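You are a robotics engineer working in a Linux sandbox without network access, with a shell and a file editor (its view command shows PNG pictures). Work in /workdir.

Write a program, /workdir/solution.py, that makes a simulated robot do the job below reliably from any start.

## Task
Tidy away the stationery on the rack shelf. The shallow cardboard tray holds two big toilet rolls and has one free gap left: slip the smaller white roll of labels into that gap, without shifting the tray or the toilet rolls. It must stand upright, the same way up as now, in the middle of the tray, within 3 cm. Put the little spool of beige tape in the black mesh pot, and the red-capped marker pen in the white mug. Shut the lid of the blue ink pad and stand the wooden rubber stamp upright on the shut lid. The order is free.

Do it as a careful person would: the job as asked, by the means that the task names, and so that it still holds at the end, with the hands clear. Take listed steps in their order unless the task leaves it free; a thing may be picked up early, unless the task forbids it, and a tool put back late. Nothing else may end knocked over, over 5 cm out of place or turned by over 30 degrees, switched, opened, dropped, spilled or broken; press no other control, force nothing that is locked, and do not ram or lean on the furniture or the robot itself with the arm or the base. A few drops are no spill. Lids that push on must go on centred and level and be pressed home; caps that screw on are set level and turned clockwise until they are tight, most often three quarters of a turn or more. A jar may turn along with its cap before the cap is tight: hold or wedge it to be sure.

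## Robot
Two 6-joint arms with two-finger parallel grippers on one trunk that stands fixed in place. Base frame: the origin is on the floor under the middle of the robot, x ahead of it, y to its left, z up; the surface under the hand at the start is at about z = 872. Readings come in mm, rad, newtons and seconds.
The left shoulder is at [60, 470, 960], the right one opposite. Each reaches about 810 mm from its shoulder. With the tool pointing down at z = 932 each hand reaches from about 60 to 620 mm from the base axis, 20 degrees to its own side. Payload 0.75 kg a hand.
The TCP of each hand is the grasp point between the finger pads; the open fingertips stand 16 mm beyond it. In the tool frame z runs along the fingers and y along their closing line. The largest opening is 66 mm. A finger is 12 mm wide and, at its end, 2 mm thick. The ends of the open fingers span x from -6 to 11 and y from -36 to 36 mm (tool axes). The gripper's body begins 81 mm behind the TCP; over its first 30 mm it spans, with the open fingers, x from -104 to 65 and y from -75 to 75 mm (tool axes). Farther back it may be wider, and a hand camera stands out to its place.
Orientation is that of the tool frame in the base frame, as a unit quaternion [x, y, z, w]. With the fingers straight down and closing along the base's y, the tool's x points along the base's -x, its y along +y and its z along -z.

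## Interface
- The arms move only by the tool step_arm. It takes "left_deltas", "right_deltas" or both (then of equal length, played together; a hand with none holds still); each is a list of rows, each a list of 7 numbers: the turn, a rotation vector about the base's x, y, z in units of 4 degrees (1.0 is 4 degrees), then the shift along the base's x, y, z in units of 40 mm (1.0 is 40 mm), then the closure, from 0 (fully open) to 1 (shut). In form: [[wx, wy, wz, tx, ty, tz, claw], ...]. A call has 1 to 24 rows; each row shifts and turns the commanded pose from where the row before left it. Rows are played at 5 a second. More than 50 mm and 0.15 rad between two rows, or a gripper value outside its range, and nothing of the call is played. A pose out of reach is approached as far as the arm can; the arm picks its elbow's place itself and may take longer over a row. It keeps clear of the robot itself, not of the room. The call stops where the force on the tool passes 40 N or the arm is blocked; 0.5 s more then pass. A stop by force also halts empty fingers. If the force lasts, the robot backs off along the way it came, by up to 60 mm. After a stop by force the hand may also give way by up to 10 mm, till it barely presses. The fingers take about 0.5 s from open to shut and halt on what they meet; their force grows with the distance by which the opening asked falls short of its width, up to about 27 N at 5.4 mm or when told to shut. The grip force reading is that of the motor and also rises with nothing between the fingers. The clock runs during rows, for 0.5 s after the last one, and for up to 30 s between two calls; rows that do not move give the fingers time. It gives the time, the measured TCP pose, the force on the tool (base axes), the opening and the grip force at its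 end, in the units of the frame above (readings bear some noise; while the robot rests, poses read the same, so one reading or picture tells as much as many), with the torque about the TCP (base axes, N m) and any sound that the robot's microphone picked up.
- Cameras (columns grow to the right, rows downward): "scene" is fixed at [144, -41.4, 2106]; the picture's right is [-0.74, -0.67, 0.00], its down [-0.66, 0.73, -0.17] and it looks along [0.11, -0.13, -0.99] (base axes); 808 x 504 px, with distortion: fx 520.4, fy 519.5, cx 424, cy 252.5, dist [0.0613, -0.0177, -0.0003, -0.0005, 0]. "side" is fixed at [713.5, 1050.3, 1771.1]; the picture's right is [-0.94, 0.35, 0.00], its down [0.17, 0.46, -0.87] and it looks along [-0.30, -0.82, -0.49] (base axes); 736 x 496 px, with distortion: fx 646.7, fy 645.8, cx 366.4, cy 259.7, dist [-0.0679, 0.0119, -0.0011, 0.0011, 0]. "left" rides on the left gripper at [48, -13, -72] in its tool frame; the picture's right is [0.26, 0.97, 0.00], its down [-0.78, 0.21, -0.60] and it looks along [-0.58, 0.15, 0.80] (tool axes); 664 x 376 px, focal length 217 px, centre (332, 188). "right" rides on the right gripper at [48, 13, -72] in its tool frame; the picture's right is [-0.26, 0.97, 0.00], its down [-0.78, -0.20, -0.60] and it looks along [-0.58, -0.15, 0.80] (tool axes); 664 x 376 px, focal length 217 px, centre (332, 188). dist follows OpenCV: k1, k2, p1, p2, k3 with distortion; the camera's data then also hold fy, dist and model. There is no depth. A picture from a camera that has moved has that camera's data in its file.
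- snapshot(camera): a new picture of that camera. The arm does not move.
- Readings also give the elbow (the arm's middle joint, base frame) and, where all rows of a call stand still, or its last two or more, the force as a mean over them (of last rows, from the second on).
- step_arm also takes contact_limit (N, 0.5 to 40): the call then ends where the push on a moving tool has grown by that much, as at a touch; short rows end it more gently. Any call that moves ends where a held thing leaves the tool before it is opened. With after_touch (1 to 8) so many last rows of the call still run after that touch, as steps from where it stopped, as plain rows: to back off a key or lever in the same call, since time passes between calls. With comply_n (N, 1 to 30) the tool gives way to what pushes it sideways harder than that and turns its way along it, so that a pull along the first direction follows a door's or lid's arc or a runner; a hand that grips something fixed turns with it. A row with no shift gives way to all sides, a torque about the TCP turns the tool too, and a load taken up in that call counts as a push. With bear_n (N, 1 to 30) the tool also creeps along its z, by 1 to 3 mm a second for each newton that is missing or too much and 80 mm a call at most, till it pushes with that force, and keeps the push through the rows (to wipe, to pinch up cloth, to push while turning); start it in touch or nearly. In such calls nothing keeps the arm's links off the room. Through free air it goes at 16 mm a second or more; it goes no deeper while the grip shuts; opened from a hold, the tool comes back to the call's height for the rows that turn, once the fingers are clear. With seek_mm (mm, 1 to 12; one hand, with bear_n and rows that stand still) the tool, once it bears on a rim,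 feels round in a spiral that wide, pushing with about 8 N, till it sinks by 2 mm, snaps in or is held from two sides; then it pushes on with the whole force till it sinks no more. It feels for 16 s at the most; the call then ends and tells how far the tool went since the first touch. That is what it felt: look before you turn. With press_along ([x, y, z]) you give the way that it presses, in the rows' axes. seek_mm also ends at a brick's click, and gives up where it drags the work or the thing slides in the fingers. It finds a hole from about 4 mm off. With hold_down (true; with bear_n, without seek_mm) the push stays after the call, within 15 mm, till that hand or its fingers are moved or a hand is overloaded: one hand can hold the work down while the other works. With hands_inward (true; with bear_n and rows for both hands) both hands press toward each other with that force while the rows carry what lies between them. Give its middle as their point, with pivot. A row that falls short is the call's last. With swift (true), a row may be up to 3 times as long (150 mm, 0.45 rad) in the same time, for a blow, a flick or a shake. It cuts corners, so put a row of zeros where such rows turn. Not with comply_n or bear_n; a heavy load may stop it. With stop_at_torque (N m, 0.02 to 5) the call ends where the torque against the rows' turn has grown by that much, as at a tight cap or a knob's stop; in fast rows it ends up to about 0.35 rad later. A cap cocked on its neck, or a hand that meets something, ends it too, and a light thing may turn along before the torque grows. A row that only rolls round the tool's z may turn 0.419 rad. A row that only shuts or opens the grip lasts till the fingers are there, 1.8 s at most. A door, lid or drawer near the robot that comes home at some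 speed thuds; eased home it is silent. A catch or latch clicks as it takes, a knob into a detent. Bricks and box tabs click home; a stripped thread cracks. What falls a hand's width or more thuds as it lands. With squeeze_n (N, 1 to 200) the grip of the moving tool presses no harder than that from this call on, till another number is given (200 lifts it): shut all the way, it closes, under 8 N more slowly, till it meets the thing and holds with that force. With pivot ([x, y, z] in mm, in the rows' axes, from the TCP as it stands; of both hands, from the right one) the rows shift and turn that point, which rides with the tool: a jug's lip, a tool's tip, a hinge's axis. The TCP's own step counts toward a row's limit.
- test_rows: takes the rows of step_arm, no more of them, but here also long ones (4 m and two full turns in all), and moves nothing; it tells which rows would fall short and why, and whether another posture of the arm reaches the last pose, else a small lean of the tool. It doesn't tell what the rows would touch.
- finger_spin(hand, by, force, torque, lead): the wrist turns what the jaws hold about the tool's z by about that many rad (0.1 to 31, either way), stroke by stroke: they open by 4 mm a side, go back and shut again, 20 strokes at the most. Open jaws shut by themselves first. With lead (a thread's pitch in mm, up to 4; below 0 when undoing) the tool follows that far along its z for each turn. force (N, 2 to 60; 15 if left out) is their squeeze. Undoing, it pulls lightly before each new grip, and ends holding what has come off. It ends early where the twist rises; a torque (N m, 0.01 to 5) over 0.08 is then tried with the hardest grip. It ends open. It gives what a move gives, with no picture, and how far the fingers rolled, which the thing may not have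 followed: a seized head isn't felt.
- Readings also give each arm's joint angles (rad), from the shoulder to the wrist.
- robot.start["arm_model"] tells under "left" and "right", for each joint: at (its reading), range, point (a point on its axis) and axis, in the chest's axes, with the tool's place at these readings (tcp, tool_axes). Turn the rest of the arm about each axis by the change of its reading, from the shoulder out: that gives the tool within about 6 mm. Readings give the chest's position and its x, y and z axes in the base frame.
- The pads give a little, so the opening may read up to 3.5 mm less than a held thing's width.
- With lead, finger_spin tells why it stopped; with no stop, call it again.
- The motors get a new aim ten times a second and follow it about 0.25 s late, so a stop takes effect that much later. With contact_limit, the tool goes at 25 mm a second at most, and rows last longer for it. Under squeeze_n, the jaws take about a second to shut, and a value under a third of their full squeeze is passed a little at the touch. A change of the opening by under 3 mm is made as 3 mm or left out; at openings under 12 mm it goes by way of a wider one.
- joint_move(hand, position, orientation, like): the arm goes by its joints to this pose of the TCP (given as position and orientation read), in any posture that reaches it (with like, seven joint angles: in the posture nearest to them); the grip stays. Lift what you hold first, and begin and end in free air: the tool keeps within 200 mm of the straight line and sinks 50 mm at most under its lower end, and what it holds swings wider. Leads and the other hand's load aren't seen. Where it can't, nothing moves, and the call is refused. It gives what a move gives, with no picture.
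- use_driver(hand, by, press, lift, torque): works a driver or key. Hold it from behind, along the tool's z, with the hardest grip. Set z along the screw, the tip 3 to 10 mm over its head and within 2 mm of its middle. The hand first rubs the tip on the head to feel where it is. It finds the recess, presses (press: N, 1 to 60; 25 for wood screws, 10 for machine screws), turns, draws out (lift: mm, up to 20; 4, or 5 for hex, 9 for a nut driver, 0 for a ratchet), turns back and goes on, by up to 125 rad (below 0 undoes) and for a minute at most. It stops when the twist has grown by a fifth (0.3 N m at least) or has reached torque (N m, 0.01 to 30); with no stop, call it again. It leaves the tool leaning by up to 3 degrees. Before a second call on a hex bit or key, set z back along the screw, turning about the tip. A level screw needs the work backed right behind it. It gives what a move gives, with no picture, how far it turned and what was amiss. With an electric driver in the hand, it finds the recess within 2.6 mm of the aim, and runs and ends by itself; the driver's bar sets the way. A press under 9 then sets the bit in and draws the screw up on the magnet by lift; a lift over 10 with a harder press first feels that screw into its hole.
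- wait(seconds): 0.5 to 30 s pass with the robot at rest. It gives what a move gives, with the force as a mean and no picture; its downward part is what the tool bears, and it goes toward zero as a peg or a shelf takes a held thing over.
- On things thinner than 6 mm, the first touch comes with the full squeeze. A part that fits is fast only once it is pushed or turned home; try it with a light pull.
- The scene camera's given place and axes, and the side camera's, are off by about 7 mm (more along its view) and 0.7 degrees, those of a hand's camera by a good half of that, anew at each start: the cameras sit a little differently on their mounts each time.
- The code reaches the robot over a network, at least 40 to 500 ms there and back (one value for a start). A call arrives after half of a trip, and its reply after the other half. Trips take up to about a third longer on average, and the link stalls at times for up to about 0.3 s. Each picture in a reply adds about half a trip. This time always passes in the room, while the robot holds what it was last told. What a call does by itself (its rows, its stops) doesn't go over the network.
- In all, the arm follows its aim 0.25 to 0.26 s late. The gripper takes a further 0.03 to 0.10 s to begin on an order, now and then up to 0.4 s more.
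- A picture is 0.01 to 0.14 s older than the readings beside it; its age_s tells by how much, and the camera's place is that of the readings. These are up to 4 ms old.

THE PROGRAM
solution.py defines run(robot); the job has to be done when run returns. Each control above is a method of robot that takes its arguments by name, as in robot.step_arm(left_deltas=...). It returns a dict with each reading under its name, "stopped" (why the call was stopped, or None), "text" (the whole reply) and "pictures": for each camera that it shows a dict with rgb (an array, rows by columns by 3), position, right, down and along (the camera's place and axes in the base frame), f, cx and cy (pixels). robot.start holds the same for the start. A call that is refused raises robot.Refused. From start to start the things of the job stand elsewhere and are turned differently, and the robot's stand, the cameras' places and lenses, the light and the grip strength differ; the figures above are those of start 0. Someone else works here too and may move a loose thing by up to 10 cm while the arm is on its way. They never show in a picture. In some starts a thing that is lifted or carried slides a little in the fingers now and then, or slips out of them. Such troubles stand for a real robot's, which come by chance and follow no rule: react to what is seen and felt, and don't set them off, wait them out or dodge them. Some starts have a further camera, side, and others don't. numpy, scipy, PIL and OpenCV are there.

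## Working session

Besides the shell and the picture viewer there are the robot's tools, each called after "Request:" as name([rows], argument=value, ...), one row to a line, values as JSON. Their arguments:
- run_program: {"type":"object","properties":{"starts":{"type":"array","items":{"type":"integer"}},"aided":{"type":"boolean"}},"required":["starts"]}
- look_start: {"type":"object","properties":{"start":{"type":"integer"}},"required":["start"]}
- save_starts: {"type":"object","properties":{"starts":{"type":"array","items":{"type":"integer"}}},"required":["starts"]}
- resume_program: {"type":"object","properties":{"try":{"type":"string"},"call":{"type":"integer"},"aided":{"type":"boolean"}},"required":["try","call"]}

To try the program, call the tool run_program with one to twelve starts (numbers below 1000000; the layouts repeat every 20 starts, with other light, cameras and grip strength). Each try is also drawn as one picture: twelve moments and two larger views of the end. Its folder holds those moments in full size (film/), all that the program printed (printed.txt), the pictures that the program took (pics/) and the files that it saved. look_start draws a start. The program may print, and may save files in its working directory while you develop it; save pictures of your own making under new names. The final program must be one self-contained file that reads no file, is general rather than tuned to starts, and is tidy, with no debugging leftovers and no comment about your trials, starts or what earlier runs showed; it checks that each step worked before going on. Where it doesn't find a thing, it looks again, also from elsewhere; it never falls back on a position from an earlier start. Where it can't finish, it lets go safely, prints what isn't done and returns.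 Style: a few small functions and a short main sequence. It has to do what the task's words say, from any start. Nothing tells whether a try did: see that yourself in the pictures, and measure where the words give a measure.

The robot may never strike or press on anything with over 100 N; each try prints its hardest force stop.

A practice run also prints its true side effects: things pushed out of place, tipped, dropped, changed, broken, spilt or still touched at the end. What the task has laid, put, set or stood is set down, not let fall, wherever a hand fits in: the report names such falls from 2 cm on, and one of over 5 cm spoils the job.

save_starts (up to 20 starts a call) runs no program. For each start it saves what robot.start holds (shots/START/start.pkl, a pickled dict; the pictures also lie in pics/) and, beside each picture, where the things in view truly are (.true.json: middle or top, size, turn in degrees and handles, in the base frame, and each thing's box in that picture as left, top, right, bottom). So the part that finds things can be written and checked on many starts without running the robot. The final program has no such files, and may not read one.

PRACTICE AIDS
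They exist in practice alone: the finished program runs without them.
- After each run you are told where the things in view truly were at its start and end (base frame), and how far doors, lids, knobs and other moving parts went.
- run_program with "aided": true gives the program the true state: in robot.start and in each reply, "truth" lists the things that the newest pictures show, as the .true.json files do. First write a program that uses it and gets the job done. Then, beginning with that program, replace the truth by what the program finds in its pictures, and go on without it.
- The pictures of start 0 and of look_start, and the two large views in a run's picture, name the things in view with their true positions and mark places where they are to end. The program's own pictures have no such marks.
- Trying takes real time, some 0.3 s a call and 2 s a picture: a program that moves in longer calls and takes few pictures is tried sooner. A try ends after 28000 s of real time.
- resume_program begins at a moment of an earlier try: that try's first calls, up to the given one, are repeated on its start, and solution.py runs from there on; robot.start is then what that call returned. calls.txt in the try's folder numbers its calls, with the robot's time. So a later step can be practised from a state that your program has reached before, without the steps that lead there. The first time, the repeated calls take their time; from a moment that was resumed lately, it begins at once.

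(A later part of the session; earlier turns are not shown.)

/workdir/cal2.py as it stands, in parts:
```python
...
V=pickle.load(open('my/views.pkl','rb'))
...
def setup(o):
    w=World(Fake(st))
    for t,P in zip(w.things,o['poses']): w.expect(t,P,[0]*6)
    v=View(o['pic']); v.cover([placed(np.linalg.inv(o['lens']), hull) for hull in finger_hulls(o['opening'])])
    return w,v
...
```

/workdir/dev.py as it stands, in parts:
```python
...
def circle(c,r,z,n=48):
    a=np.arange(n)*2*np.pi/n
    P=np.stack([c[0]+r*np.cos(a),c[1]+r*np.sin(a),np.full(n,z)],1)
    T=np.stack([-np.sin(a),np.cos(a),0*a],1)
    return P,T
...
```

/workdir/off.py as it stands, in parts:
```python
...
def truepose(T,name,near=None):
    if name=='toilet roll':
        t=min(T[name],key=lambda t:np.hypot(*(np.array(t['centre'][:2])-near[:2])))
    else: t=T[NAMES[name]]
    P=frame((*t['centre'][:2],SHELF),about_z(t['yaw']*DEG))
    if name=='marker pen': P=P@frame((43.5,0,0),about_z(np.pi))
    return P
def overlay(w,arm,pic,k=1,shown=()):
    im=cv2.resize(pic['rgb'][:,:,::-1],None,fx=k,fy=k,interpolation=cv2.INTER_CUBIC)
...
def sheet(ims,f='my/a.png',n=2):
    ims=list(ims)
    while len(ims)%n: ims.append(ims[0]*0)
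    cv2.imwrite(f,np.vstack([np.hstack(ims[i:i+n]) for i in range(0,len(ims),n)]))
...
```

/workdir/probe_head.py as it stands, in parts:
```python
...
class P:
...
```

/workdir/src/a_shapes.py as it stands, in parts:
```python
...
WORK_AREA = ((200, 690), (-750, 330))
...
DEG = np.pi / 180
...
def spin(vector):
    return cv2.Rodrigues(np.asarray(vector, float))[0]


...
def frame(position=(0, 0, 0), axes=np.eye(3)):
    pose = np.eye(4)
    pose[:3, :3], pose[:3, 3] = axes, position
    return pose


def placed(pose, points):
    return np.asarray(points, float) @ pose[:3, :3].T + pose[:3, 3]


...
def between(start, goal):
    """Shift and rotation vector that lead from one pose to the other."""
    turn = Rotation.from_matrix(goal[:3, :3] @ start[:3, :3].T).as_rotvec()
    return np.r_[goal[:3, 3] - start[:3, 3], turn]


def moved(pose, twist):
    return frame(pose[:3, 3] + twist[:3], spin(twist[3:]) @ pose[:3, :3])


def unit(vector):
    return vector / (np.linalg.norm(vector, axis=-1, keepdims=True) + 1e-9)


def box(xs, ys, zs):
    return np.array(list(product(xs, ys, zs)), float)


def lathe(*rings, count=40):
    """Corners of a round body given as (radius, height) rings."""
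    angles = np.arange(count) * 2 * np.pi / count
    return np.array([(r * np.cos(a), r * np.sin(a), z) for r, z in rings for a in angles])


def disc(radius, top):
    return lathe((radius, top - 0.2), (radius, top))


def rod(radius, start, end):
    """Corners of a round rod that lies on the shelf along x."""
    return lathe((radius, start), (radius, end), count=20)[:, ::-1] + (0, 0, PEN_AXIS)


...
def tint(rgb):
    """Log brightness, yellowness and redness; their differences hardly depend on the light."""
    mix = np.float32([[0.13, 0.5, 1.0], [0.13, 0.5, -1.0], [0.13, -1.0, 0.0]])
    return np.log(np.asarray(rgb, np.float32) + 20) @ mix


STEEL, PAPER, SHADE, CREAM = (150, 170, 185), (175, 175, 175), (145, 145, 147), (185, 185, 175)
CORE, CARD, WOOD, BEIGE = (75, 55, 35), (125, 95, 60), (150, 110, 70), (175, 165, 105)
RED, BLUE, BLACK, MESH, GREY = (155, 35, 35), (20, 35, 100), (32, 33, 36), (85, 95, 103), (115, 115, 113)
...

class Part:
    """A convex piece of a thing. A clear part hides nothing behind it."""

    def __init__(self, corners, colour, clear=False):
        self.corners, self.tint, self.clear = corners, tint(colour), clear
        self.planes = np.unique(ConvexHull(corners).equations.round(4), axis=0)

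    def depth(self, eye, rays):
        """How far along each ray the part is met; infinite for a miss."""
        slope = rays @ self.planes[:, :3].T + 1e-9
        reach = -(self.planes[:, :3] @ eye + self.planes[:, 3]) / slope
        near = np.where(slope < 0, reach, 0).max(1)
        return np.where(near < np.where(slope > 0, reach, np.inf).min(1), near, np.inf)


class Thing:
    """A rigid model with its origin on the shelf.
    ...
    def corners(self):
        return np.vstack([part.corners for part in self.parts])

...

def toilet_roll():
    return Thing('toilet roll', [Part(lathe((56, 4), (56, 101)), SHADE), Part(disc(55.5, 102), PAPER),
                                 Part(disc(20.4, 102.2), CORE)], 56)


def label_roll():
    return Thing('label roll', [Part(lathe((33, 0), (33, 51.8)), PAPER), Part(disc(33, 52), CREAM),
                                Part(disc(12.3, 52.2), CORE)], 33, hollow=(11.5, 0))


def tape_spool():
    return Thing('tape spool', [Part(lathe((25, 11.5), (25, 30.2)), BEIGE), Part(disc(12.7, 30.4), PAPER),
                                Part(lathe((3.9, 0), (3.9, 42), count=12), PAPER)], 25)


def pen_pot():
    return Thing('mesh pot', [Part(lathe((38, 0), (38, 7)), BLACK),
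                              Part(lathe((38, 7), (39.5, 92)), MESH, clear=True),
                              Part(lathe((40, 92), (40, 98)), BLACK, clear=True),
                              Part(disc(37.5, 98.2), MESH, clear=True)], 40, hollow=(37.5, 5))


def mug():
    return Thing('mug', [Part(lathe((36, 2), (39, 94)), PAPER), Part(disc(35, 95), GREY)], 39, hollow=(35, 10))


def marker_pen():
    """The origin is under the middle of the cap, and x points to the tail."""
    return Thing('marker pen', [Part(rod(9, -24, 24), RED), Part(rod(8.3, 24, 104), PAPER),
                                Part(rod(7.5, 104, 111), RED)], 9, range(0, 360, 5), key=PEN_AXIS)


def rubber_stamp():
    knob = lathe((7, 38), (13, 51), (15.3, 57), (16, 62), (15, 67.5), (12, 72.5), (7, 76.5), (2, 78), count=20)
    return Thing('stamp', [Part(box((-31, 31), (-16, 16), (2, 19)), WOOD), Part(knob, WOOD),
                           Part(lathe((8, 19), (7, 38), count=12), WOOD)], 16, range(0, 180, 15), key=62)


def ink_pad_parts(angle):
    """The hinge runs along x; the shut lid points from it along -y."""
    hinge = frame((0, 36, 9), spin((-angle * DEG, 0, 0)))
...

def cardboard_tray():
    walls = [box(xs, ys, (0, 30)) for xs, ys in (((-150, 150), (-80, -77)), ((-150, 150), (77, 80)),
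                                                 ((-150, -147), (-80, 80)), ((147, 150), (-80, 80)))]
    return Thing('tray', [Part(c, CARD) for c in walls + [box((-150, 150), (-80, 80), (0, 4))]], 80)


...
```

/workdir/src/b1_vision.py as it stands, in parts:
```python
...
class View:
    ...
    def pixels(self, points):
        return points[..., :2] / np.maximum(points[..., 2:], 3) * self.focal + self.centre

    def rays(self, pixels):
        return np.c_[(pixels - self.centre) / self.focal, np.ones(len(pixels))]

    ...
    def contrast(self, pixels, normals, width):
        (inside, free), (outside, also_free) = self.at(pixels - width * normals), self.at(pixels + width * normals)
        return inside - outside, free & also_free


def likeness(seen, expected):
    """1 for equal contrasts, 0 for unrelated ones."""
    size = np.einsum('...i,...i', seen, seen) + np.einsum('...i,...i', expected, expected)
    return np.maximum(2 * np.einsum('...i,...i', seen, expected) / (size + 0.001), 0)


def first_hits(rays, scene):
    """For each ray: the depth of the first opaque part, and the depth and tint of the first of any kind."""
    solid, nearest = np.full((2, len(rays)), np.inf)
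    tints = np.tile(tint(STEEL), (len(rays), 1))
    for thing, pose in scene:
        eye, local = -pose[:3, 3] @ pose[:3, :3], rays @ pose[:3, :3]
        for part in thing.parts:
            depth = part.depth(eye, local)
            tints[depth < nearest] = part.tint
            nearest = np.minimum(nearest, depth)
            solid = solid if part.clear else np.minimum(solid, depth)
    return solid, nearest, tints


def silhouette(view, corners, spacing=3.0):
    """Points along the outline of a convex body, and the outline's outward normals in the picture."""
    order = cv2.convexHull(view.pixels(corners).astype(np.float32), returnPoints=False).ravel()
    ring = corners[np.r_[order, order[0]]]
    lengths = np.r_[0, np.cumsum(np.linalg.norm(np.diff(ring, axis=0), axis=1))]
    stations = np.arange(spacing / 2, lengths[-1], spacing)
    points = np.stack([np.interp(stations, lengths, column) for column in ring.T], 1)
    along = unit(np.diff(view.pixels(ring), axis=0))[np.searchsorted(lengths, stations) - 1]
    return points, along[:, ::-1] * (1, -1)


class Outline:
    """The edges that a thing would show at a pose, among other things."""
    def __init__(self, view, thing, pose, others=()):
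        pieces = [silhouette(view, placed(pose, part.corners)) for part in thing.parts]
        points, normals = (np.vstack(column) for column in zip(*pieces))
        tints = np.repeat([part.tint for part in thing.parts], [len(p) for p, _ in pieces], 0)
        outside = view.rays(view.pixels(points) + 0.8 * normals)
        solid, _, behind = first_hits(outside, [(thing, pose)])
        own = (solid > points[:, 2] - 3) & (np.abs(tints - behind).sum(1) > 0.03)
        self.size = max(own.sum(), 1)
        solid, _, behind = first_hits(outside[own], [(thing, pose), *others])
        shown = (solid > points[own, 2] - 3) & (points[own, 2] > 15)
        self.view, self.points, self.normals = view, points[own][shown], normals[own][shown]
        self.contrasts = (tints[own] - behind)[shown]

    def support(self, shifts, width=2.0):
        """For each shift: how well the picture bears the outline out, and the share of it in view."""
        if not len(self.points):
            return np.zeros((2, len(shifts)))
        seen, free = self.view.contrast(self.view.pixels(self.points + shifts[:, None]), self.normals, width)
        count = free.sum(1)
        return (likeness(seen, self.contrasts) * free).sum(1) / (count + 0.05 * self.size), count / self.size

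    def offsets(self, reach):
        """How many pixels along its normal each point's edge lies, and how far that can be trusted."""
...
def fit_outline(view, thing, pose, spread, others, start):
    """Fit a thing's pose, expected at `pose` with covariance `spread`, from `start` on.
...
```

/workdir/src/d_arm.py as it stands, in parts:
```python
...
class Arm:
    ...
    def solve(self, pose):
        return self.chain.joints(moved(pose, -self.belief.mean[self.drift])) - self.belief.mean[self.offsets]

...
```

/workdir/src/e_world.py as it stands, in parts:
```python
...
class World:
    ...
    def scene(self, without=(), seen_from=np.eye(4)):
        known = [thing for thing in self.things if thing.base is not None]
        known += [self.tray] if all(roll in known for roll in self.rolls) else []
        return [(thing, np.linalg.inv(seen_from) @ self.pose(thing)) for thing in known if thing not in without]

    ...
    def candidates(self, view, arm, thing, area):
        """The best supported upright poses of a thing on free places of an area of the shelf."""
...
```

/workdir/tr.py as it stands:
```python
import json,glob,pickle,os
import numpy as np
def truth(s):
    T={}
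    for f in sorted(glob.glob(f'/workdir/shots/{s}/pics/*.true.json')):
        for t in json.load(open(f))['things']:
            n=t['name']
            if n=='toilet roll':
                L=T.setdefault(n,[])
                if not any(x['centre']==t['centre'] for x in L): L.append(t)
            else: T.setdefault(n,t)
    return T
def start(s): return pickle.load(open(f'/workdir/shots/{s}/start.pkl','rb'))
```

View /workdir/my/a.png

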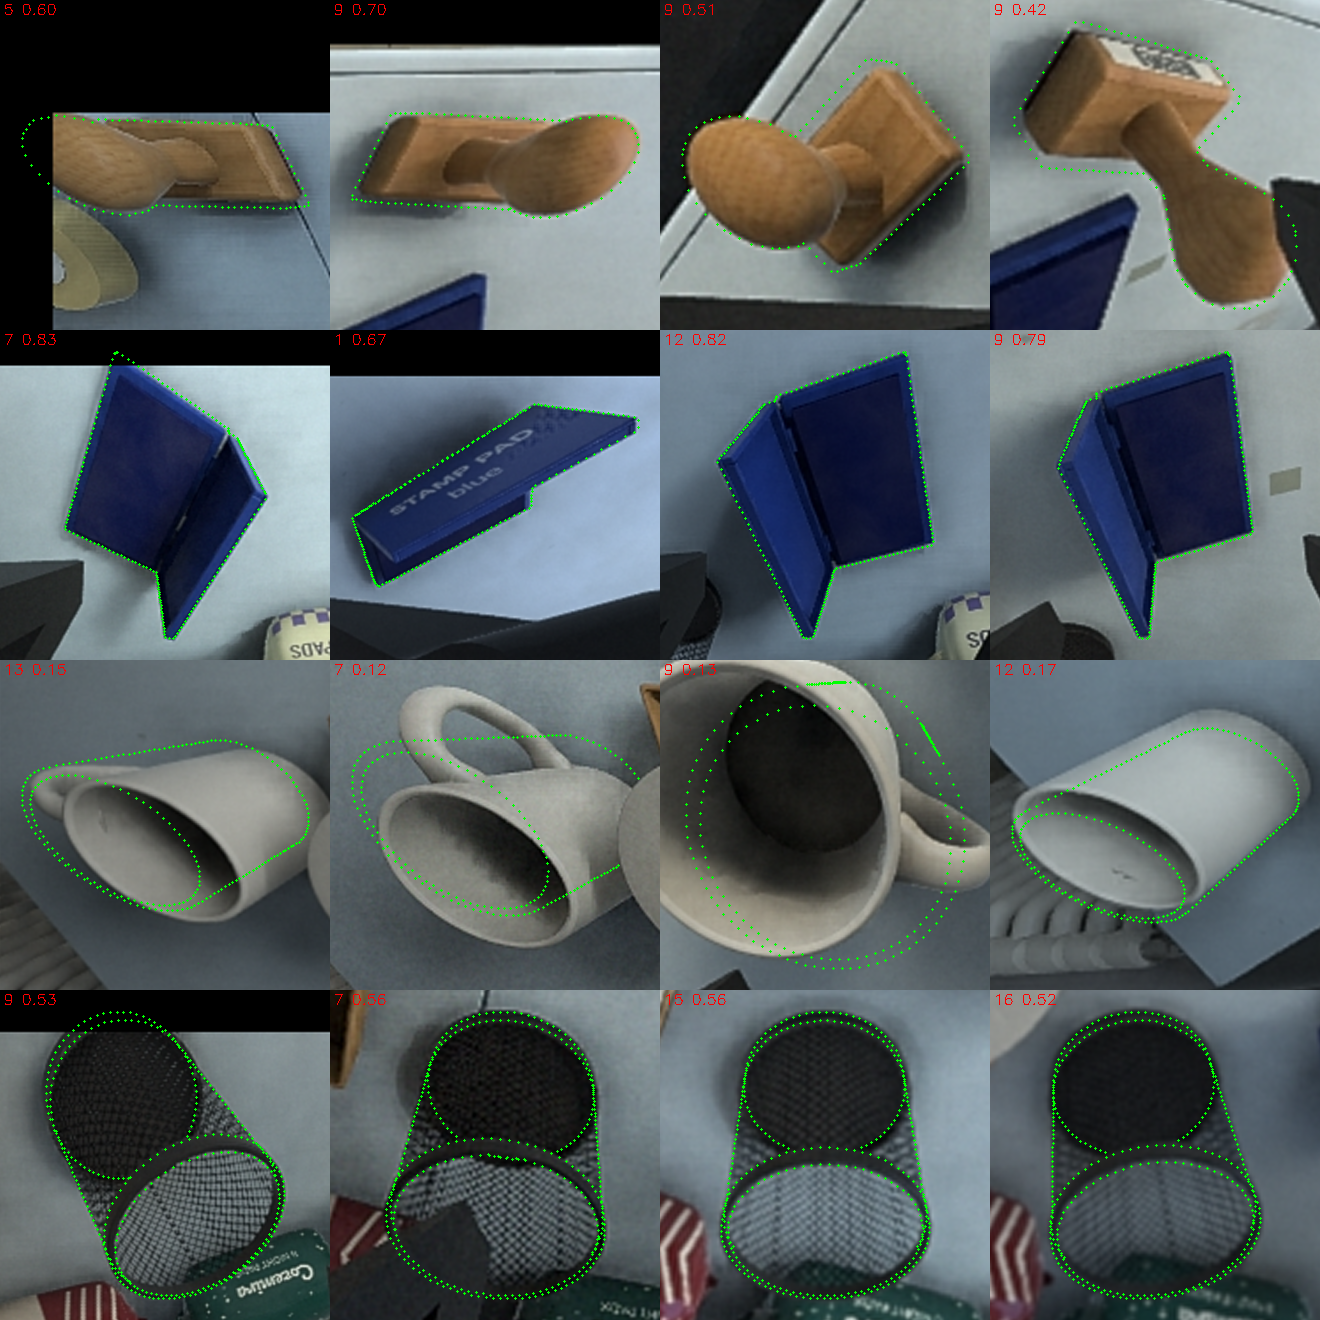

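```bash
cd /workdir && python - <<'EOF'
s=open('off.py').read()
s=s.replace("    return P\ndef overlay","    if name=='mug': P=P@frame((-19,0,0))\n    return P\ndef overlay")
open('off.py','w').write(s)
EOF
export OMP_NUM_THREADS=1; python cal1.py >/dev/null; python cal2.py 4 mug 'toilet roll' 'label roll' 'marker pen' 'tape spool'
```

```text
(no output)
```

View /workdir/my/a.png

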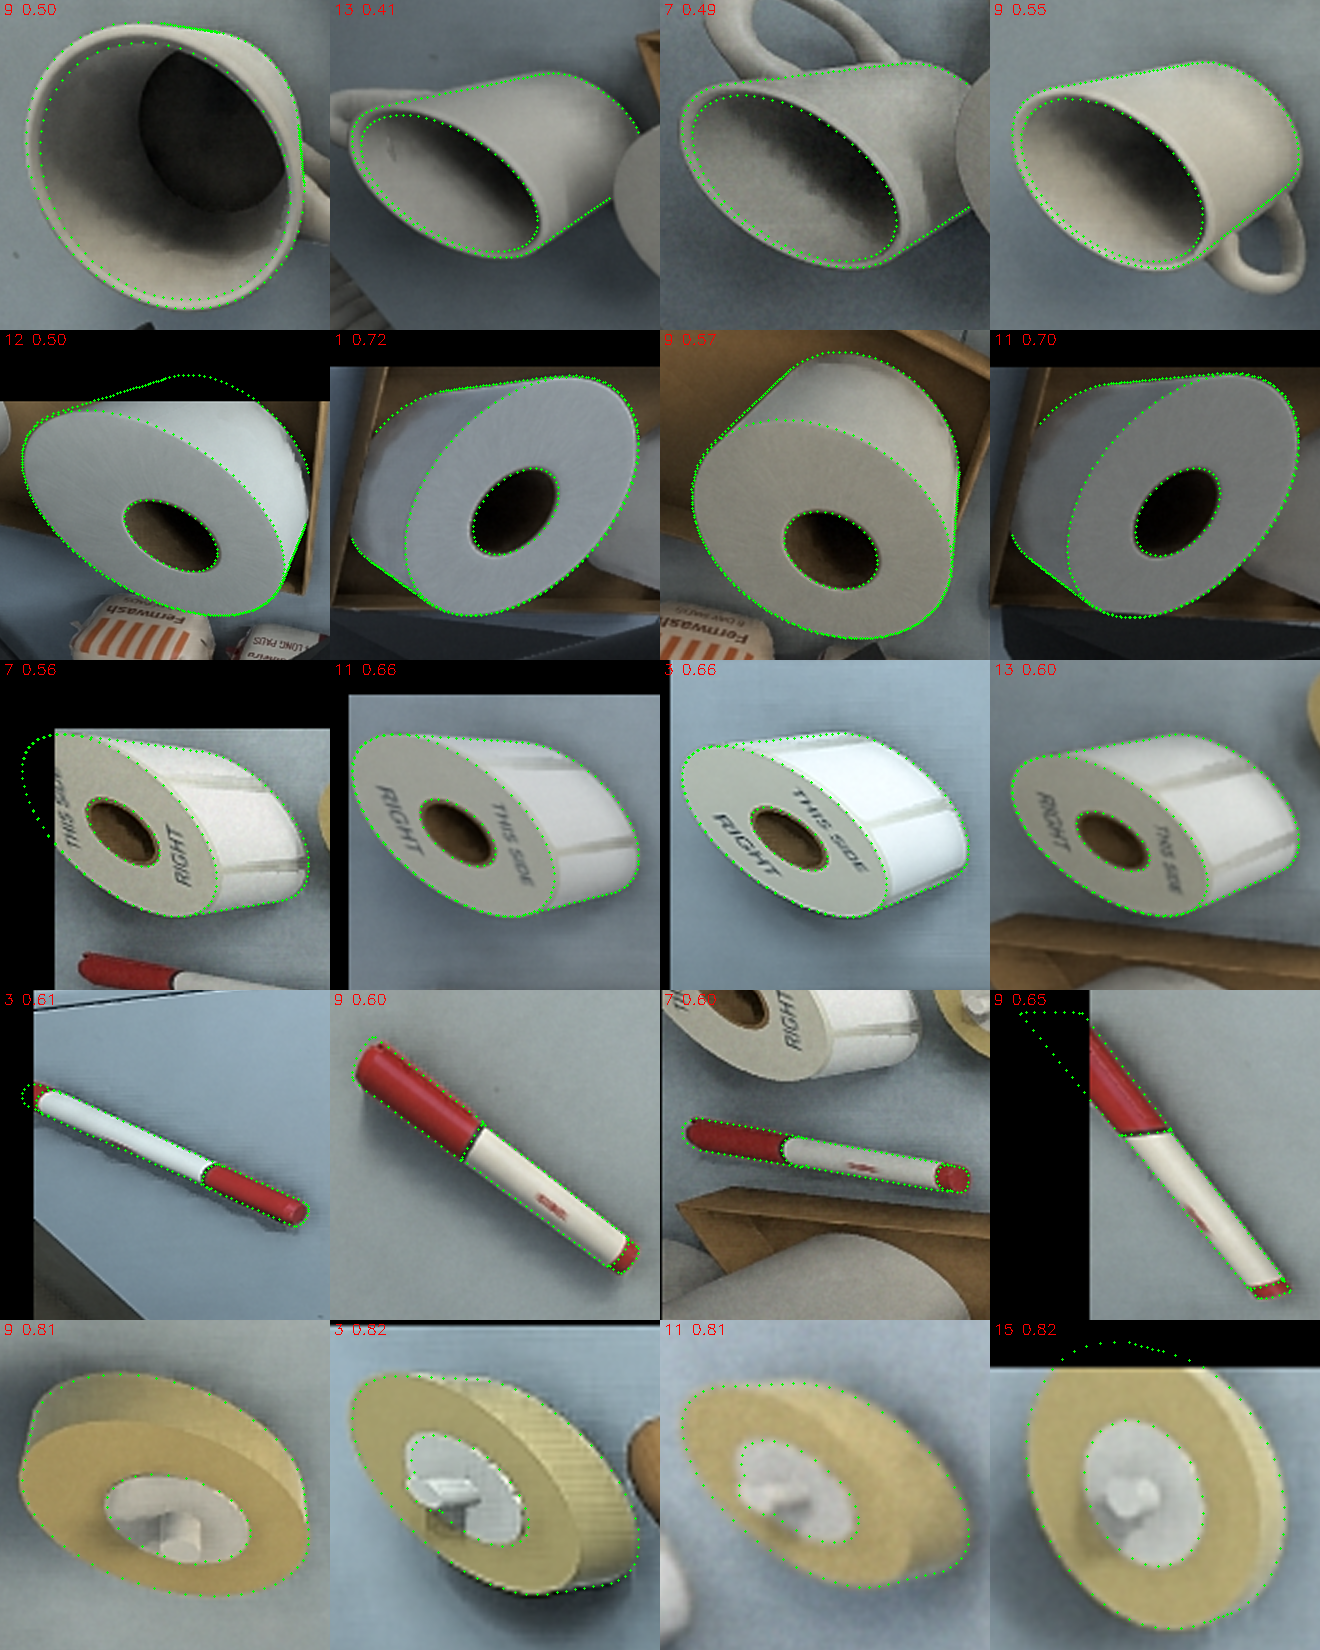

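```bash
cd /workdir && cat > cal3.py <<'EOF'
from cal2 import *
from scipy.optimize import least_squares
def sd(v,corners,u):
    h=cv2.convexHull(v.pixels(corners).astype(np.float32))[:,0].astype(float)
    h=v.pixels(corners)[cv2.convexHull(v.pixels(corners).astype(np.float32),returnPoints=False).ravel()]
    e=unit(np.roll(h,-1,0)-h); n=e[:,::-1]*(1,-1)
    return ((u[:,None]-h)*n).sum(2).max(1)
def fitdims(name,f,x0,sig,cols,rounds=3,maxn=25):
    x=np.array(x0,float); D=[]
    for o in V:
        w,v=setup(o)
        for t,p in w.scene((),o['cam']):
            if t.name==name and p[2,3]>20 and Outline(v,t,p).support(np.zeros((1,3)))[1][0]>.7: D.append([np.linalg.norm(p[:3,3]),v,p,w.scene([t],o['cam']),o['cam'],np.zeros(3)])
    D=sorted(D,key=lambda d:d[0])[:maxn]
    def P(d,y): return np.linalg.inv(d[4])@moved(d[4]@d[2],np.r_[y[:2],0,0,0,y[2]*DEG])
    for rnd in range(rounds):
        parts=[Part(c,*col) for c,col in zip(f(x),cols)]; th=Thing('',parts,0); E=[]
        for d in D:
            v=d[1];p=P(d,d[5]); O=Outline(v,th,p,d[3]); off,tr=O.offsets(3 if rnd==0 else 2); u0=v.pixels(O.points)
            idx=np.argmin([abs(sd(v,placed(p,q.corners),u0)) for q in parts],0); k=tr>.3
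            E.append(((u0+off[:,None]*O.normals)[k],idx[k],O.points[k,2]/v.focal))
        def res(z):
            C=f(z[:len(x)]); Y=z[len(x):].reshape(-1,3); r=[]
            for d,y,(u,idx,sc) in zip(D,Y,E):
                p=P(d,y)
                for j,c in enumerate(C):
                    if (idx==j).any(): r.append(sd(d[1],placed(p,c),u[idx==j]))
            return np.concatenate(r+[(z[:len(x)]-x0)/sig,Y.ravel()/.3])
        z=np.r_[x,np.concatenate([d[5] for d in D])]
        for it in range(2):
            r=res(z); J=np.zeros((len(r),len(z)))
            for i in range(len(z)): z[i]+=.05; J[:,i]=(res(z)-r)/.05; z[i]-=.05
            W=1/(1+(r/.7)**2); W[-len(z):]=1
            z-=np.linalg.solve(J.T@(J*W[:,None]),J.T@(W*r))
        x=z[:len(x)]
        for d,y in zip(D,z[len(x):].reshape(-1,3)): d[5]=y
    print(name,len(D),x,'inl',np.mean(abs(r[:-len(z)])<.6).round(2),'shift',z[len(x):].reshape(-1,3).mean(0),flush=True)
def rodz(r,a,b,z): return lathe((r,a),(r,b),count=20)[:,::-1]+(0,0,z)
def padf(x):
    hinge=frame((0,x[3],x[4]),spin((-100.2*DEG,0,0)))
    return [box((-x[0],x[0]),(-x[1],x[7]),(0,x[2])),placed(hinge,box((-x[0],x[0]),(-x[5],0),(0,x[6])))]
def stampf(x):
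    a,b,z0,z1,c,rn=x[:6]
    base=np.vstack([box((-a,a),(-b+c,b-c),(z0,z1-c)),box((-a+c,a-c),(-b,b),(z0,z1-c)),box((-a+c,a-c),(-b+c,b-c),(z1,))])
    return [base,lathe(*zip(x[6:13],(38,51,57,62,67.5,72.5,76.5)),(2,x[13]),count=20),lathe((rn,19),(x[6],38),count=12)]
J={
'stamp':lambda:fitdims('stamp',stampf,[30,15,2,19,1.5,8,7,13,15.3,16,15,12,7,78],[2,2,2,2,1,2,2,2,1,1,1,1,1,.5],[(WOOD,)]*3),
'pad':lambda:fitdims('ink pad',padf,[55,36,9,36,9,72,6,36],[2]*8,[(BLUE,)]*2),
'mug':lambda:fitdims('mug',lambda x:[lathe((x[0],0),(x[1],6),(x[2],50),(x[3],x[4])),disc(x[5],95)],[34,37,38,39,94,35],[3,3,2,2,1,2],[(PAPER,),(GREY,)]),
'pot':lambda:fitdims('mesh pot',lambda x:[lathe((x[0],0),(x[0],x[1])),lathe((x[0],x[1]),(x[2],x[3])),lathe((x[4],x[3]),(x[4],98)),disc(x[5],98.2)],[38,7,39.5,92,40,37.5],[2,2,1,2,1,2],[(BLACK,),(MESH,True),(BLACK,True),(MESH,True)]),
'pen':lambda:fitdims('marker pen',lambda x:[rodz(x[0],x[3],x[4],x[7]),rodz(x[1],x[4],x[5],x[7]),rodz(x[2],x[5],x[6],x[7])],[9,8.3,7.5,-24,24,104,111,9],[1,1,1,2,2,2,2,1],[(RED,),(PAPER,),(RED,)]),
'tape':lambda:fitdims('tape spool',lambda x:[lathe((x[0],x[1]),(x[0],x[2])),disc(x[3],x[4])],[25,11.5,30.2,12.7,30.4],[1,2,2,1,2],[(BEIGE,),(PAPER,)]),
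'label':lambda:fitdims('label roll',lambda x:[lathe((x[0],0),(x[0],x[1])),disc(x[2],52.2)],[33,52,12.3],[1,.3,1],[(PAPER,),(CORE,)]),
'roll':lambda:fitdims('toilet roll',lambda x:[lathe((x[0],4),(x[0],100),(x[1],x[3])),disc(x[2],x[3]+.2)],[56,55.4,20.4,102],[1,1,1,.5],[(PAPER,),(CORE,)]),
}
for k in sys.argv[1:]: J[k]()
EOF
export OMP_NUM_THREADS=1; (python cal3.py stamp pad mug tape &  python cal3.py pot pen label roll; wait)
cat > cal4.py <<'EOF'
from cal2 import *
from collections import defaultdict
D=defaultdict(list);SUP=defaultdict(list)
for o in V:
    w,v=setup(o)
    for t,p in w.scene((),o['cam']):
        if p[2,3]<20 or t.name=='tray': continue
        O=Outline(v,t,p,w.scene([t],o['cam']))
        if len(O.points)<20: continue
        sup,sh=O.support(np.zeros((1,3)))
        if sh[0]<.6: continue
        SUP[t.name].append(sup[0])
        seen,free=v.contrast(v.pixels(O.points)[None],O.normals,2)
        for c in np.unique(O.contrasts.round(2),axis=0):
            k=(abs(O.contrasts-c).max(1)<.006)&free[0]
            if k.sum(): D[t.name,tuple(c)].append(np.c_[seen[0][k],likeness(seen[0][k],c)])
for k,a in sorted(D.items()):
    a=np.vstack(a)
    if len(a)>400: print(k[0],np.array(k[1]),len(a),'med',np.median(a[:,:3],0),'iqr',np.subtract(*np.percentile(a[:,:3],(75,25),0)),'like %.2f'%a[:,3].mean())
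for k,a in SUP.items(): print(k,len(a),np.percentile(a,(0,10,50,90)))
EOF
python cal4.py
```

```text
stamp 25 [30.38 14.38  4.18 16.75  1.32  6.93  7.7  12.97 15.27 15.47 14.56 11.03  4.62 77.61] inl 0.8 shift [-0.1   0.09  0.01]
mesh pot 25 [39.61 10.19 38.77 91.35 40.16 38.17] inl 0.82 shift [ 0.12  0.08 -0.  ]
ink pad 25 [54.4  36.22  7.93 36.41 10.68 69.97  6.63 33.57] inl 0.86 shift [ 0.05 -0.04 -0.04]
marker pen 25 [  8.52   8.25   8.04 -22.65  24.45 103.37 110.34   8.75] inl 0.83 shift [-0.04 -0.05  0.02]
mug 25 [34.88 37.97 38.   39.46 94.86 35.76] inl 0.84 shift [ 0.24 -0.16 -0.  ]
label roll 25 [33.29 51.63 10.84] inl 0.93 shift [ 0.04 -0.13 -0.  ]
tape spool 25 [24.94 10.8  30.37 12.91 31.16] inl 0.94 shift [ 0.01  0.   -0.  ]
toilet roll 25 [ 55.93  55.38  20.31 101.72] inl 0.96 shift [0.2  0.01 0.  ]
ink pad [-0.42 -0.81 -0.21] 5596 med [-0.29 -0.47 -0.12] iqr [0.18 0.22 0.11] like 0.80
label roll [-0.4   0.38  0.24] 785 med [-0.47  0.3   0.18] iqr [0.21 0.08 0.03] like 0.94
label roll [0.01 0.05 0.  ] 773 med [-0.04  0.06  0.02] iqr [0.16 0.05 0.03] like 0.32
label roll [0.01 0.13 0.11] 2916 med [0.13 0.1  0.06] iqr [0.1  0.06 0.02] like 0.63
label roll [0.03 0.18 0.11] 1160 med [0.12 0.13 0.07] iqr [0.14 0.02 0.02] like 0.77
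marker pen [-0.33  0.71  1.27] 1518 med [-0.13  0.38  0.68] iqr [0.08 0.13 0.21] like 0.76
marker pen [0.01 0.13 0.11] 1499 med [0.17 0.09 0.06] iqr [0.09 0.02 0.02] like 0.54
mesh pot [-0.49  0.07  0.09] 3593 med [-0.26  0.04  0.05] iqr [0.23 0.06 0.06] like 0.65
mesh pot [-0.29  0.05  0.07] 2393 med [-0.13  0.04  0.04] iqr [0.11 0.04 0.03] like 0.65
mesh pot [-0.19  0.02  0.02] 2648 med [-0.2   0.01  0.02] iqr [0.13 0.05 0.05] like 0.79
mesh pot [ 0.29 -0.05 -0.07] 3759 med [-0.03  0.01  0.01] iqr [0.24 0.09 0.11] like 0.27
mug [-0.15  0.01  0.  ] 2120 med [-0.13  0.01  0.  ] iqr [0.35 0.03 0.02] like 0.50
mug [0.01 0.13 0.11] 4019 med [0.13 0.08 0.05] iqr [0.1  0.04 0.03] like 0.52
stamp [-0.16  0.63  0.38] 2749 med [-0.06  0.29  0.19] iqr [0.1  0.24 0.13] like 0.66
tape spool [-0.05  0.55  0.16] 2282 med [0.03 0.36 0.13] iqr [0.11 0.09 0.03] like 0.86
tape spool [ 0.06 -0.42 -0.05] 1028 med [ 0.09 -0.29 -0.08] iqr [0.02 0.03 0.01] like 0.91
toilet roll [-0.38  0.43  0.24] 2378 med [-0.49  0.23  0.14] iqr [0.32 0.14 0.05] like 0.83
toilet roll [-0.05  0.12  0.11] 2881 med [0.11 0.09 0.05] iqr [0.11 0.05 0.04] like 0.36
toilet roll [0.01 0.13 0.11] 2635 med [0.1  0.09 0.05] iqr [0.1  0.05 0.04] like 0.57
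toilet roll [0.06 0.01 0.  ] 2604 med [ 0.02  0.   -0.  ] iqr [0.16 0.04 0.03] like 0.32
toilet roll [ 0.16 -0.49 -0.23] 5437 med [ 0.31 -0.3  -0.16] iqr [0.15 0.07 0.04] like 0.83
toilet roll [ 0.22 -0.48 -0.23] 744 med [ 0.35 -0.27 -0.14] iqr [0.17 0.07 0.03] like 0.80
toilet roll 63 [0.2  0.45 0.6  0.7 ]
mug 31 [0.33 0.42 0.5  0.57]
marker pen 28 [0.53 0.59 0.63 0.69]
stamp 34 [0.42 0.51 0.65 0.71]
label roll 31 [0.43 0.58 0.64 0.71]
ink pad 39 [0.51 0.6  0.78 0.88]
mesh pot 38 [0.41 0.47 0.53 0.59]
tape spool 37 [0.72 0.81 0.84 0.86]
```

```bash
cd /workdir && python - <<'EOF'
import numpy as np
mix=np.float32([[0.13, 0.5, 1.0], [0.13, 0.5, -1.0], [0.13, -1.0, 0.0]])
T0=np.log(np.array([110,120,127.])+20)@mix
P=np.array((.125,.09,.055))
for k,d in dict(PAPER=P,BLUE=(-.31,-.5,-.13),RED=(-.13,.4,.7),WOOD=(-.06,.35,.22),BEIGE=(.03,.37,.13),CORE=P+(-.48,.26,.16),CARD=(-.185,.39,.215),BLACK=(-.28,.04,.05),MESH=(-.13,.04,.04),GREY=P+(-.2,.01,0)).items():
    print(k,(np.exp((T0+d)@np.linalg.inv(mix))-20).round())
EOF
```

```text
PAPER [170. 173. 171.]
BLUE [27. 37. 73.]
RED [131.  61.  61.]
WOOD [120. 101.  80.]
BEIGE [149. 140. 104.]
CORE [45. 37. 27.]
CARD [83. 69. 51.]
BLACK [46. 47. 50.]
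MESH [76. 80. 83.]
GREY [94. 96. 93.]
```

```bash
cd /workdir && python - <<'EOF'
s=open('src/a_shapes.py').read()
i=s.index('STEEL, PAPER'); j=s.index('class Part')
s=s[:i]+'''STEEL, PAPER, GREY, MESH, BLACK = (110, 120, 127), (170, 173, 171), (94, 96, 93), (76, 80, 83), (46, 47, 50)
CORE, CARD, WOOD, BEIGE = (45, 37, 27), (83, 69, 51), (120, 101, 80), (149, 140, 104)
RED, BLUE = (131, 61, 61), (27, 37, 73)
PEN_AXIS = 8.75


'''+s[j:]
i=s.index('def toilet_roll'); j=s.index('def cardboard_tray')
s=s[:i]+'''def toilet_roll():
    body = lathe((56, 4), (56, 100), (55.4, 101.8))
    return Thing('toilet roll', [Part(body, PAPER), Part(disc(20.3, 102), CORE)], 56)


def label_roll():
    return Thing('label roll', [Part(lathe((33.2, 0), (33.2, 51.8)), PAPER), Part(disc(11.6, 52), CORE)], 33,
                 hollow=(10.5, 0))


def tape_spool():
    return Thing('tape spool', [Part(lathe((25, 11), (25, 30.6)), BEIGE), Part(disc(12.9, 31), PAPER),
                                Part(lathe((3.9, 0), (3.9, 42), count=12), PAPER)], 25)


def pen_pot():
    return Thing('mesh pot', [Part(lathe((39.6, 0), (39.6, 9)), BLACK),
                              Part(lathe((39, 9), (39, 91.5)), MESH, clear=True),
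                              Part(lathe((40.1, 91.5), (40.1, 98)), BLACK, clear=True)], 40, hollow=(37.5, 5))


def mug():
    body = lathe((35, 0), (38, 6), (39.4, 94.8))
    return Thing('mug', [Part(body, PAPER), Part(disc(35.7, 95), GREY)], 39, hollow=(34.5, 10))


def marker_pen():
    """The origin is under the middle of the cap, and x points to the tail."""
    return Thing('marker pen', [Part(rod(8.6, -23, 24.4), RED), Part(rod(8.25, 24.4, 103.4), PAPER),
                                Part(rod(8, 103.4, 110.6), RED)], 9, range(0, 360, 5), key=PEN_AXIS)


def rubber_stamp():
    block = np.vstack([box((-30.2, 30.2), (-14.3, 14.3), (3, 15.5)), box((-29, 29), (-13, 13), [17])])
    knob = lathe((7.6, 38), (13, 51), (15.2, 57), (15.5, 62), (14.5, 67.5), (11, 72.5), (4.6, 76.8), count=20)
    return Thing('stamp', [Part(block, WOOD), Part(knob, WOOD), Part(lathe((7, 17), (7.6, 38), count=12), WOOD)],
                 15, range(0, 180, 15), key=62)


def ink_pad_parts(angle):
    """The hinge runs along x; the shut lid points from it along -y."""
    hinge = frame((0, 36, 9), spin((-angle * DEG, 0, 0)))
    return [Part(box((-54.5, 54.5), (-36, 35), (0, 8)), BLUE),
            Part(placed(hinge, box((-54.5, 54.5), (-71.7, -1), (0, 6))), BLUE)]


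def ink_pad():
    return Thing('ink pad', ink_pad_parts(100), 36, range(0, 360, 8), key=9)


'''+s[j:]
open('src/a_shapes.py','w').write(s)
s=open('src/b1_vision.py').read()
i=s.index('def first_hits'); j=s.index('def silhouette')
s=s[:i]+'''def first_hits(rays, scene):
    """The depth and the tint of the first opaque part on each ray."""
    nearest, tints = np.full(len(rays), np.inf), np.tile(tint(STEEL), (len(rays), 1))
    for thing, pose in scene:
        eye, local = -pose[:3, 3] @ pose[:3, :3], rays @ pose[:3, :3]
        for part in thing.parts:
            if not part.clear:
                depth = part.depth(eye, local)
                tints[depth < nearest] = part.tint
                nearest = np.minimum(nearest, depth)
    return nearest, tints


'''+s[j:]
s=s.replace("solid, _, behind =","depth, behind =").replace("(solid > ","(depth > ")
open('src/b1_vision.py','w').write(s)
s=open('src/a_shapes.py').read()
s=s.replace('''        self.planes = np.unique(ConvexHull(corners).equations.round(4), axis=0)
''','''        self.planes = np.unique(ConvexHull(corners).equations.round(4), axis=0)
        self.centre = corners.mean(0)
        self.reach = np.linalg.norm(corners - self.centre, axis=1).max()
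''')
s=s.replace('''        slope = rays @ self.planes[:, :3].T + 1e-9
        reach = -(self.planes[:, :3] @ eye + self.planes[:, 3]) / slope
        near = np.where(slope < 0, reach, 0).max(1)
        return np.where(near < np.where(slope > 0, reach, np.inf).min(1), near, np.inf)
''','''        depths, aim = np.full(len(rays), np.inf), self.centre - eye
        close = (rays @ aim) ** 2 > (aim @ aim - self.reach ** 2) * np.einsum('ij,ij->i', rays, rays)
        if close.any():
            slope = self.planes[:, :3] @ rays[close].T + 1e-9
            crossing = -(self.planes[:, :3] @ eye + self.planes[:, 3])[:, None] / slope
            near = np.where(slope < 0, crossing, 0).max(0)
            depths[close] = np.where(near < np.where(slope > 0, crossing, np.inf).min(0), near, np.inf)
        return depths
''')
open('src/a_shapes.py','w').write(s)
EOF
cat > bench.py <<'EOF'
from cal2 import *
from collections import defaultdict
class A:
    def __init__(s,c): s.c=c
    def camera(s): return s.c
R=defaultdict(list); TT=defaultdict(float)
known=int(sys.argv[1]); names=sys.argv[2:]
for n,o in enumerate(V):
    w,v=setup(o); arm=A(o['cam']); inv=np.linalg.inv(o['cam'])
    if not known:
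        for t in w.things: t.base=None
    for k,t in enumerate(w.things):
        if k==1 or (names and t.name.split()[0] not in names): continue
        TP=[o['poses'][j] for j in ((0,1) if k==0 else (k,))]
        if k==0: b=w.rolls[1].base; w.rolls[1].base=None
        sh=max(Outline(v,t,inv@p).support(np.zeros((1,3)))[1][0] for p in TP)
        t0=time.time(); C=w.candidates(v,arm,t,WORK_AREA); TT[t.name]+=time.time()-t0
        tr=fa=0
        for sc,p in C:
            if sc<.25: continue
            spread=np.zeros((6,6)); Rc=o['cam'][:3,:3]
            spread[:3,:3]=Rc.T@np.diag([50,50,2.])**2@Rc; spread[3:,3:]=Rc.T@np.diag(np.array([.5,.5,30 if t.key else .1])*DEG)**2@Rc
            oth=w.scene([t],o['cam'])
            tw,_=fit_outline(v,t,p,spread,oth,p); p=moved(p,tw); s,share=Outline(v,t,p,oth).support(np.zeros((1,3)))
            if share[0]<.5: continue
            d=min(np.linalg.norm((o['cam']@p)[:2,3]-q[:2,3])+(abs(np.sin(between(q,o['cam']@p)[5]/(1 if t is w.stamp else 2)))*30 if t.key else 0) for q in TP)
            if d<8: tr=max(tr,s[0])
            elif d>15 and s[0]>fa: fa=s[0]; fp=(o['cam']@p)[:2,3].round()
        R[t.name].append((sh,tr,fa,n,fp if fa else 0))
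        if k==0: w.rolls[1].base=b
for k,a in R.items():
    tr=np.array([x[1] for x in a if x[0]>.65]); fa=sorted([x for x in a if x[2]>x[1]],key=lambda x:-x[2])[:5]
    print(k,'%.2fs'%(TT[k]/len(V)),'true',len(tr),np.percentile(tr,(0,5,10,25,50)),'false',[f'{x[2]:.2f}@{x[3]}{x[4]}' for x in fa])
EOF
export OMP_NUM_THREADS=1; python cal4.py | tail -8; time (python bench.py 0 toilet label mug mesh tape stamp & python bench.py 0 marker ink; wait)
```

```text
toilet roll 58 [0.35 0.74 0.82 0.9 ]
mug 31 [0.56 0.6  0.67 0.74]
marker pen 28 [0.76 0.8  0.86 0.88]
stamp 33 [0.71 0.77 0.87 0.92]
label roll 31 [0.51 0.74 0.86 0.89]
ink pad 40 [0.53 0.66 0.72 0.87]
mesh pot 39 [0.45 0.52 0.56 0.6 ]
tape spool 37 [0.84 0.88 0.92 0.93]
ink pad 0.78s true 37 [0.   0.   0.   0.67 0.71] false ['0.73@39[385. -15.]', '0.70@93[400. -40.]', '0.67@92[406. -36.]', '0.58@24[474.  42.]', '0.43@76[416.  74.]']
marker pen 0.98s true 26 [0.   0.79 0.8  0.83 0.86] false ['0.72@77[ 320. -388.]', '0.56@12[ 673. -100.]', '0.53@4[717. -61.]', '0.45@79[ 391. -106.]', '0.44@91[ 467. -106.]']
toilet roll 0.39s true 48 [0.   0.1  0.31 0.4  0.41] false ['0.47@92[ 421. -198.]', '0.46@6[658. 219.]', '0.46@90[673. 240.]', '0.46@38[677. 251.]', '0.46@89[656. 294.]']
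label roll 0.26s true 31 [0.   0.66 0.72 0.76 0.83] false ['0.49@8[ 544. -620.]', '0.49@31[622. 182.]', '0.48@90[641. 229.]', '0.48@36[ 687. -270.]', '0.47@48[ 541. -630.]']
mug 0.39s true 32 [0.   0.31 0.57 0.6  0.66] false ['0.47@92[719. -59.]', '0.44@63[689. 156.]', '0.44@17[ 666. -285.]', '0.42@1[ 668. -281.]', '0.42@25[ 663. -316.]']
mesh pot 0.51s true 37 [0.45 0.47 0.51 0.54 0.56] false ['0.46@15[ 636. -109.]', '0.44@35[ 465. -503.]', '0.42@59[ 508. -567.]', '0.42@19[ 538. -559.]', '0.41@18[ 618. -557.]']
tape spool 0.22s true 38 [0.49 0.84 0.88 0.9  0.91] false ['0.46@1[ 404. -408.]', '0.45@8[ 660. -318.]', '0.45@24[ 694. -101.]', '0.44@36[ 706. -264.]', '0.44@71[ 696. -109.]']
stamp 0.45s true 33 [0.   0.65 0.74 0.81 0.87] false ['0.66@0[427. -99.]', '0.65@8[ 404. -421.]', '0.64@16[ 404. -407.]', '0.63@64[ 405. -398.]', '0.62@32[ 423. -373.]']
real	3m47.103s
user	6m37.849s
sys	0m0.423s
```

```bash
cd /workdir && python - <<'EOF'
from cal2 import *
ims=[]
for n in (39,93,24,77,15,92):
    o=V[n]; w,v=setup(o); im=o['pic']['rgb'][:,:,::-1].copy()
    for t,p in w.scene((),o['cam']):
        O=Outline(v,t,p,w.scene([t],o['cam']))
        if len(O.points):
            for u in v.pixels(O.points):
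                if abs(u).max()<3000: cv2.circle(im,tuple(np.round(u).astype(int)),0,(0,255,0),-1)
    ims.append(im)
sheet(ims)
EOF
```

```text
(no output)
```

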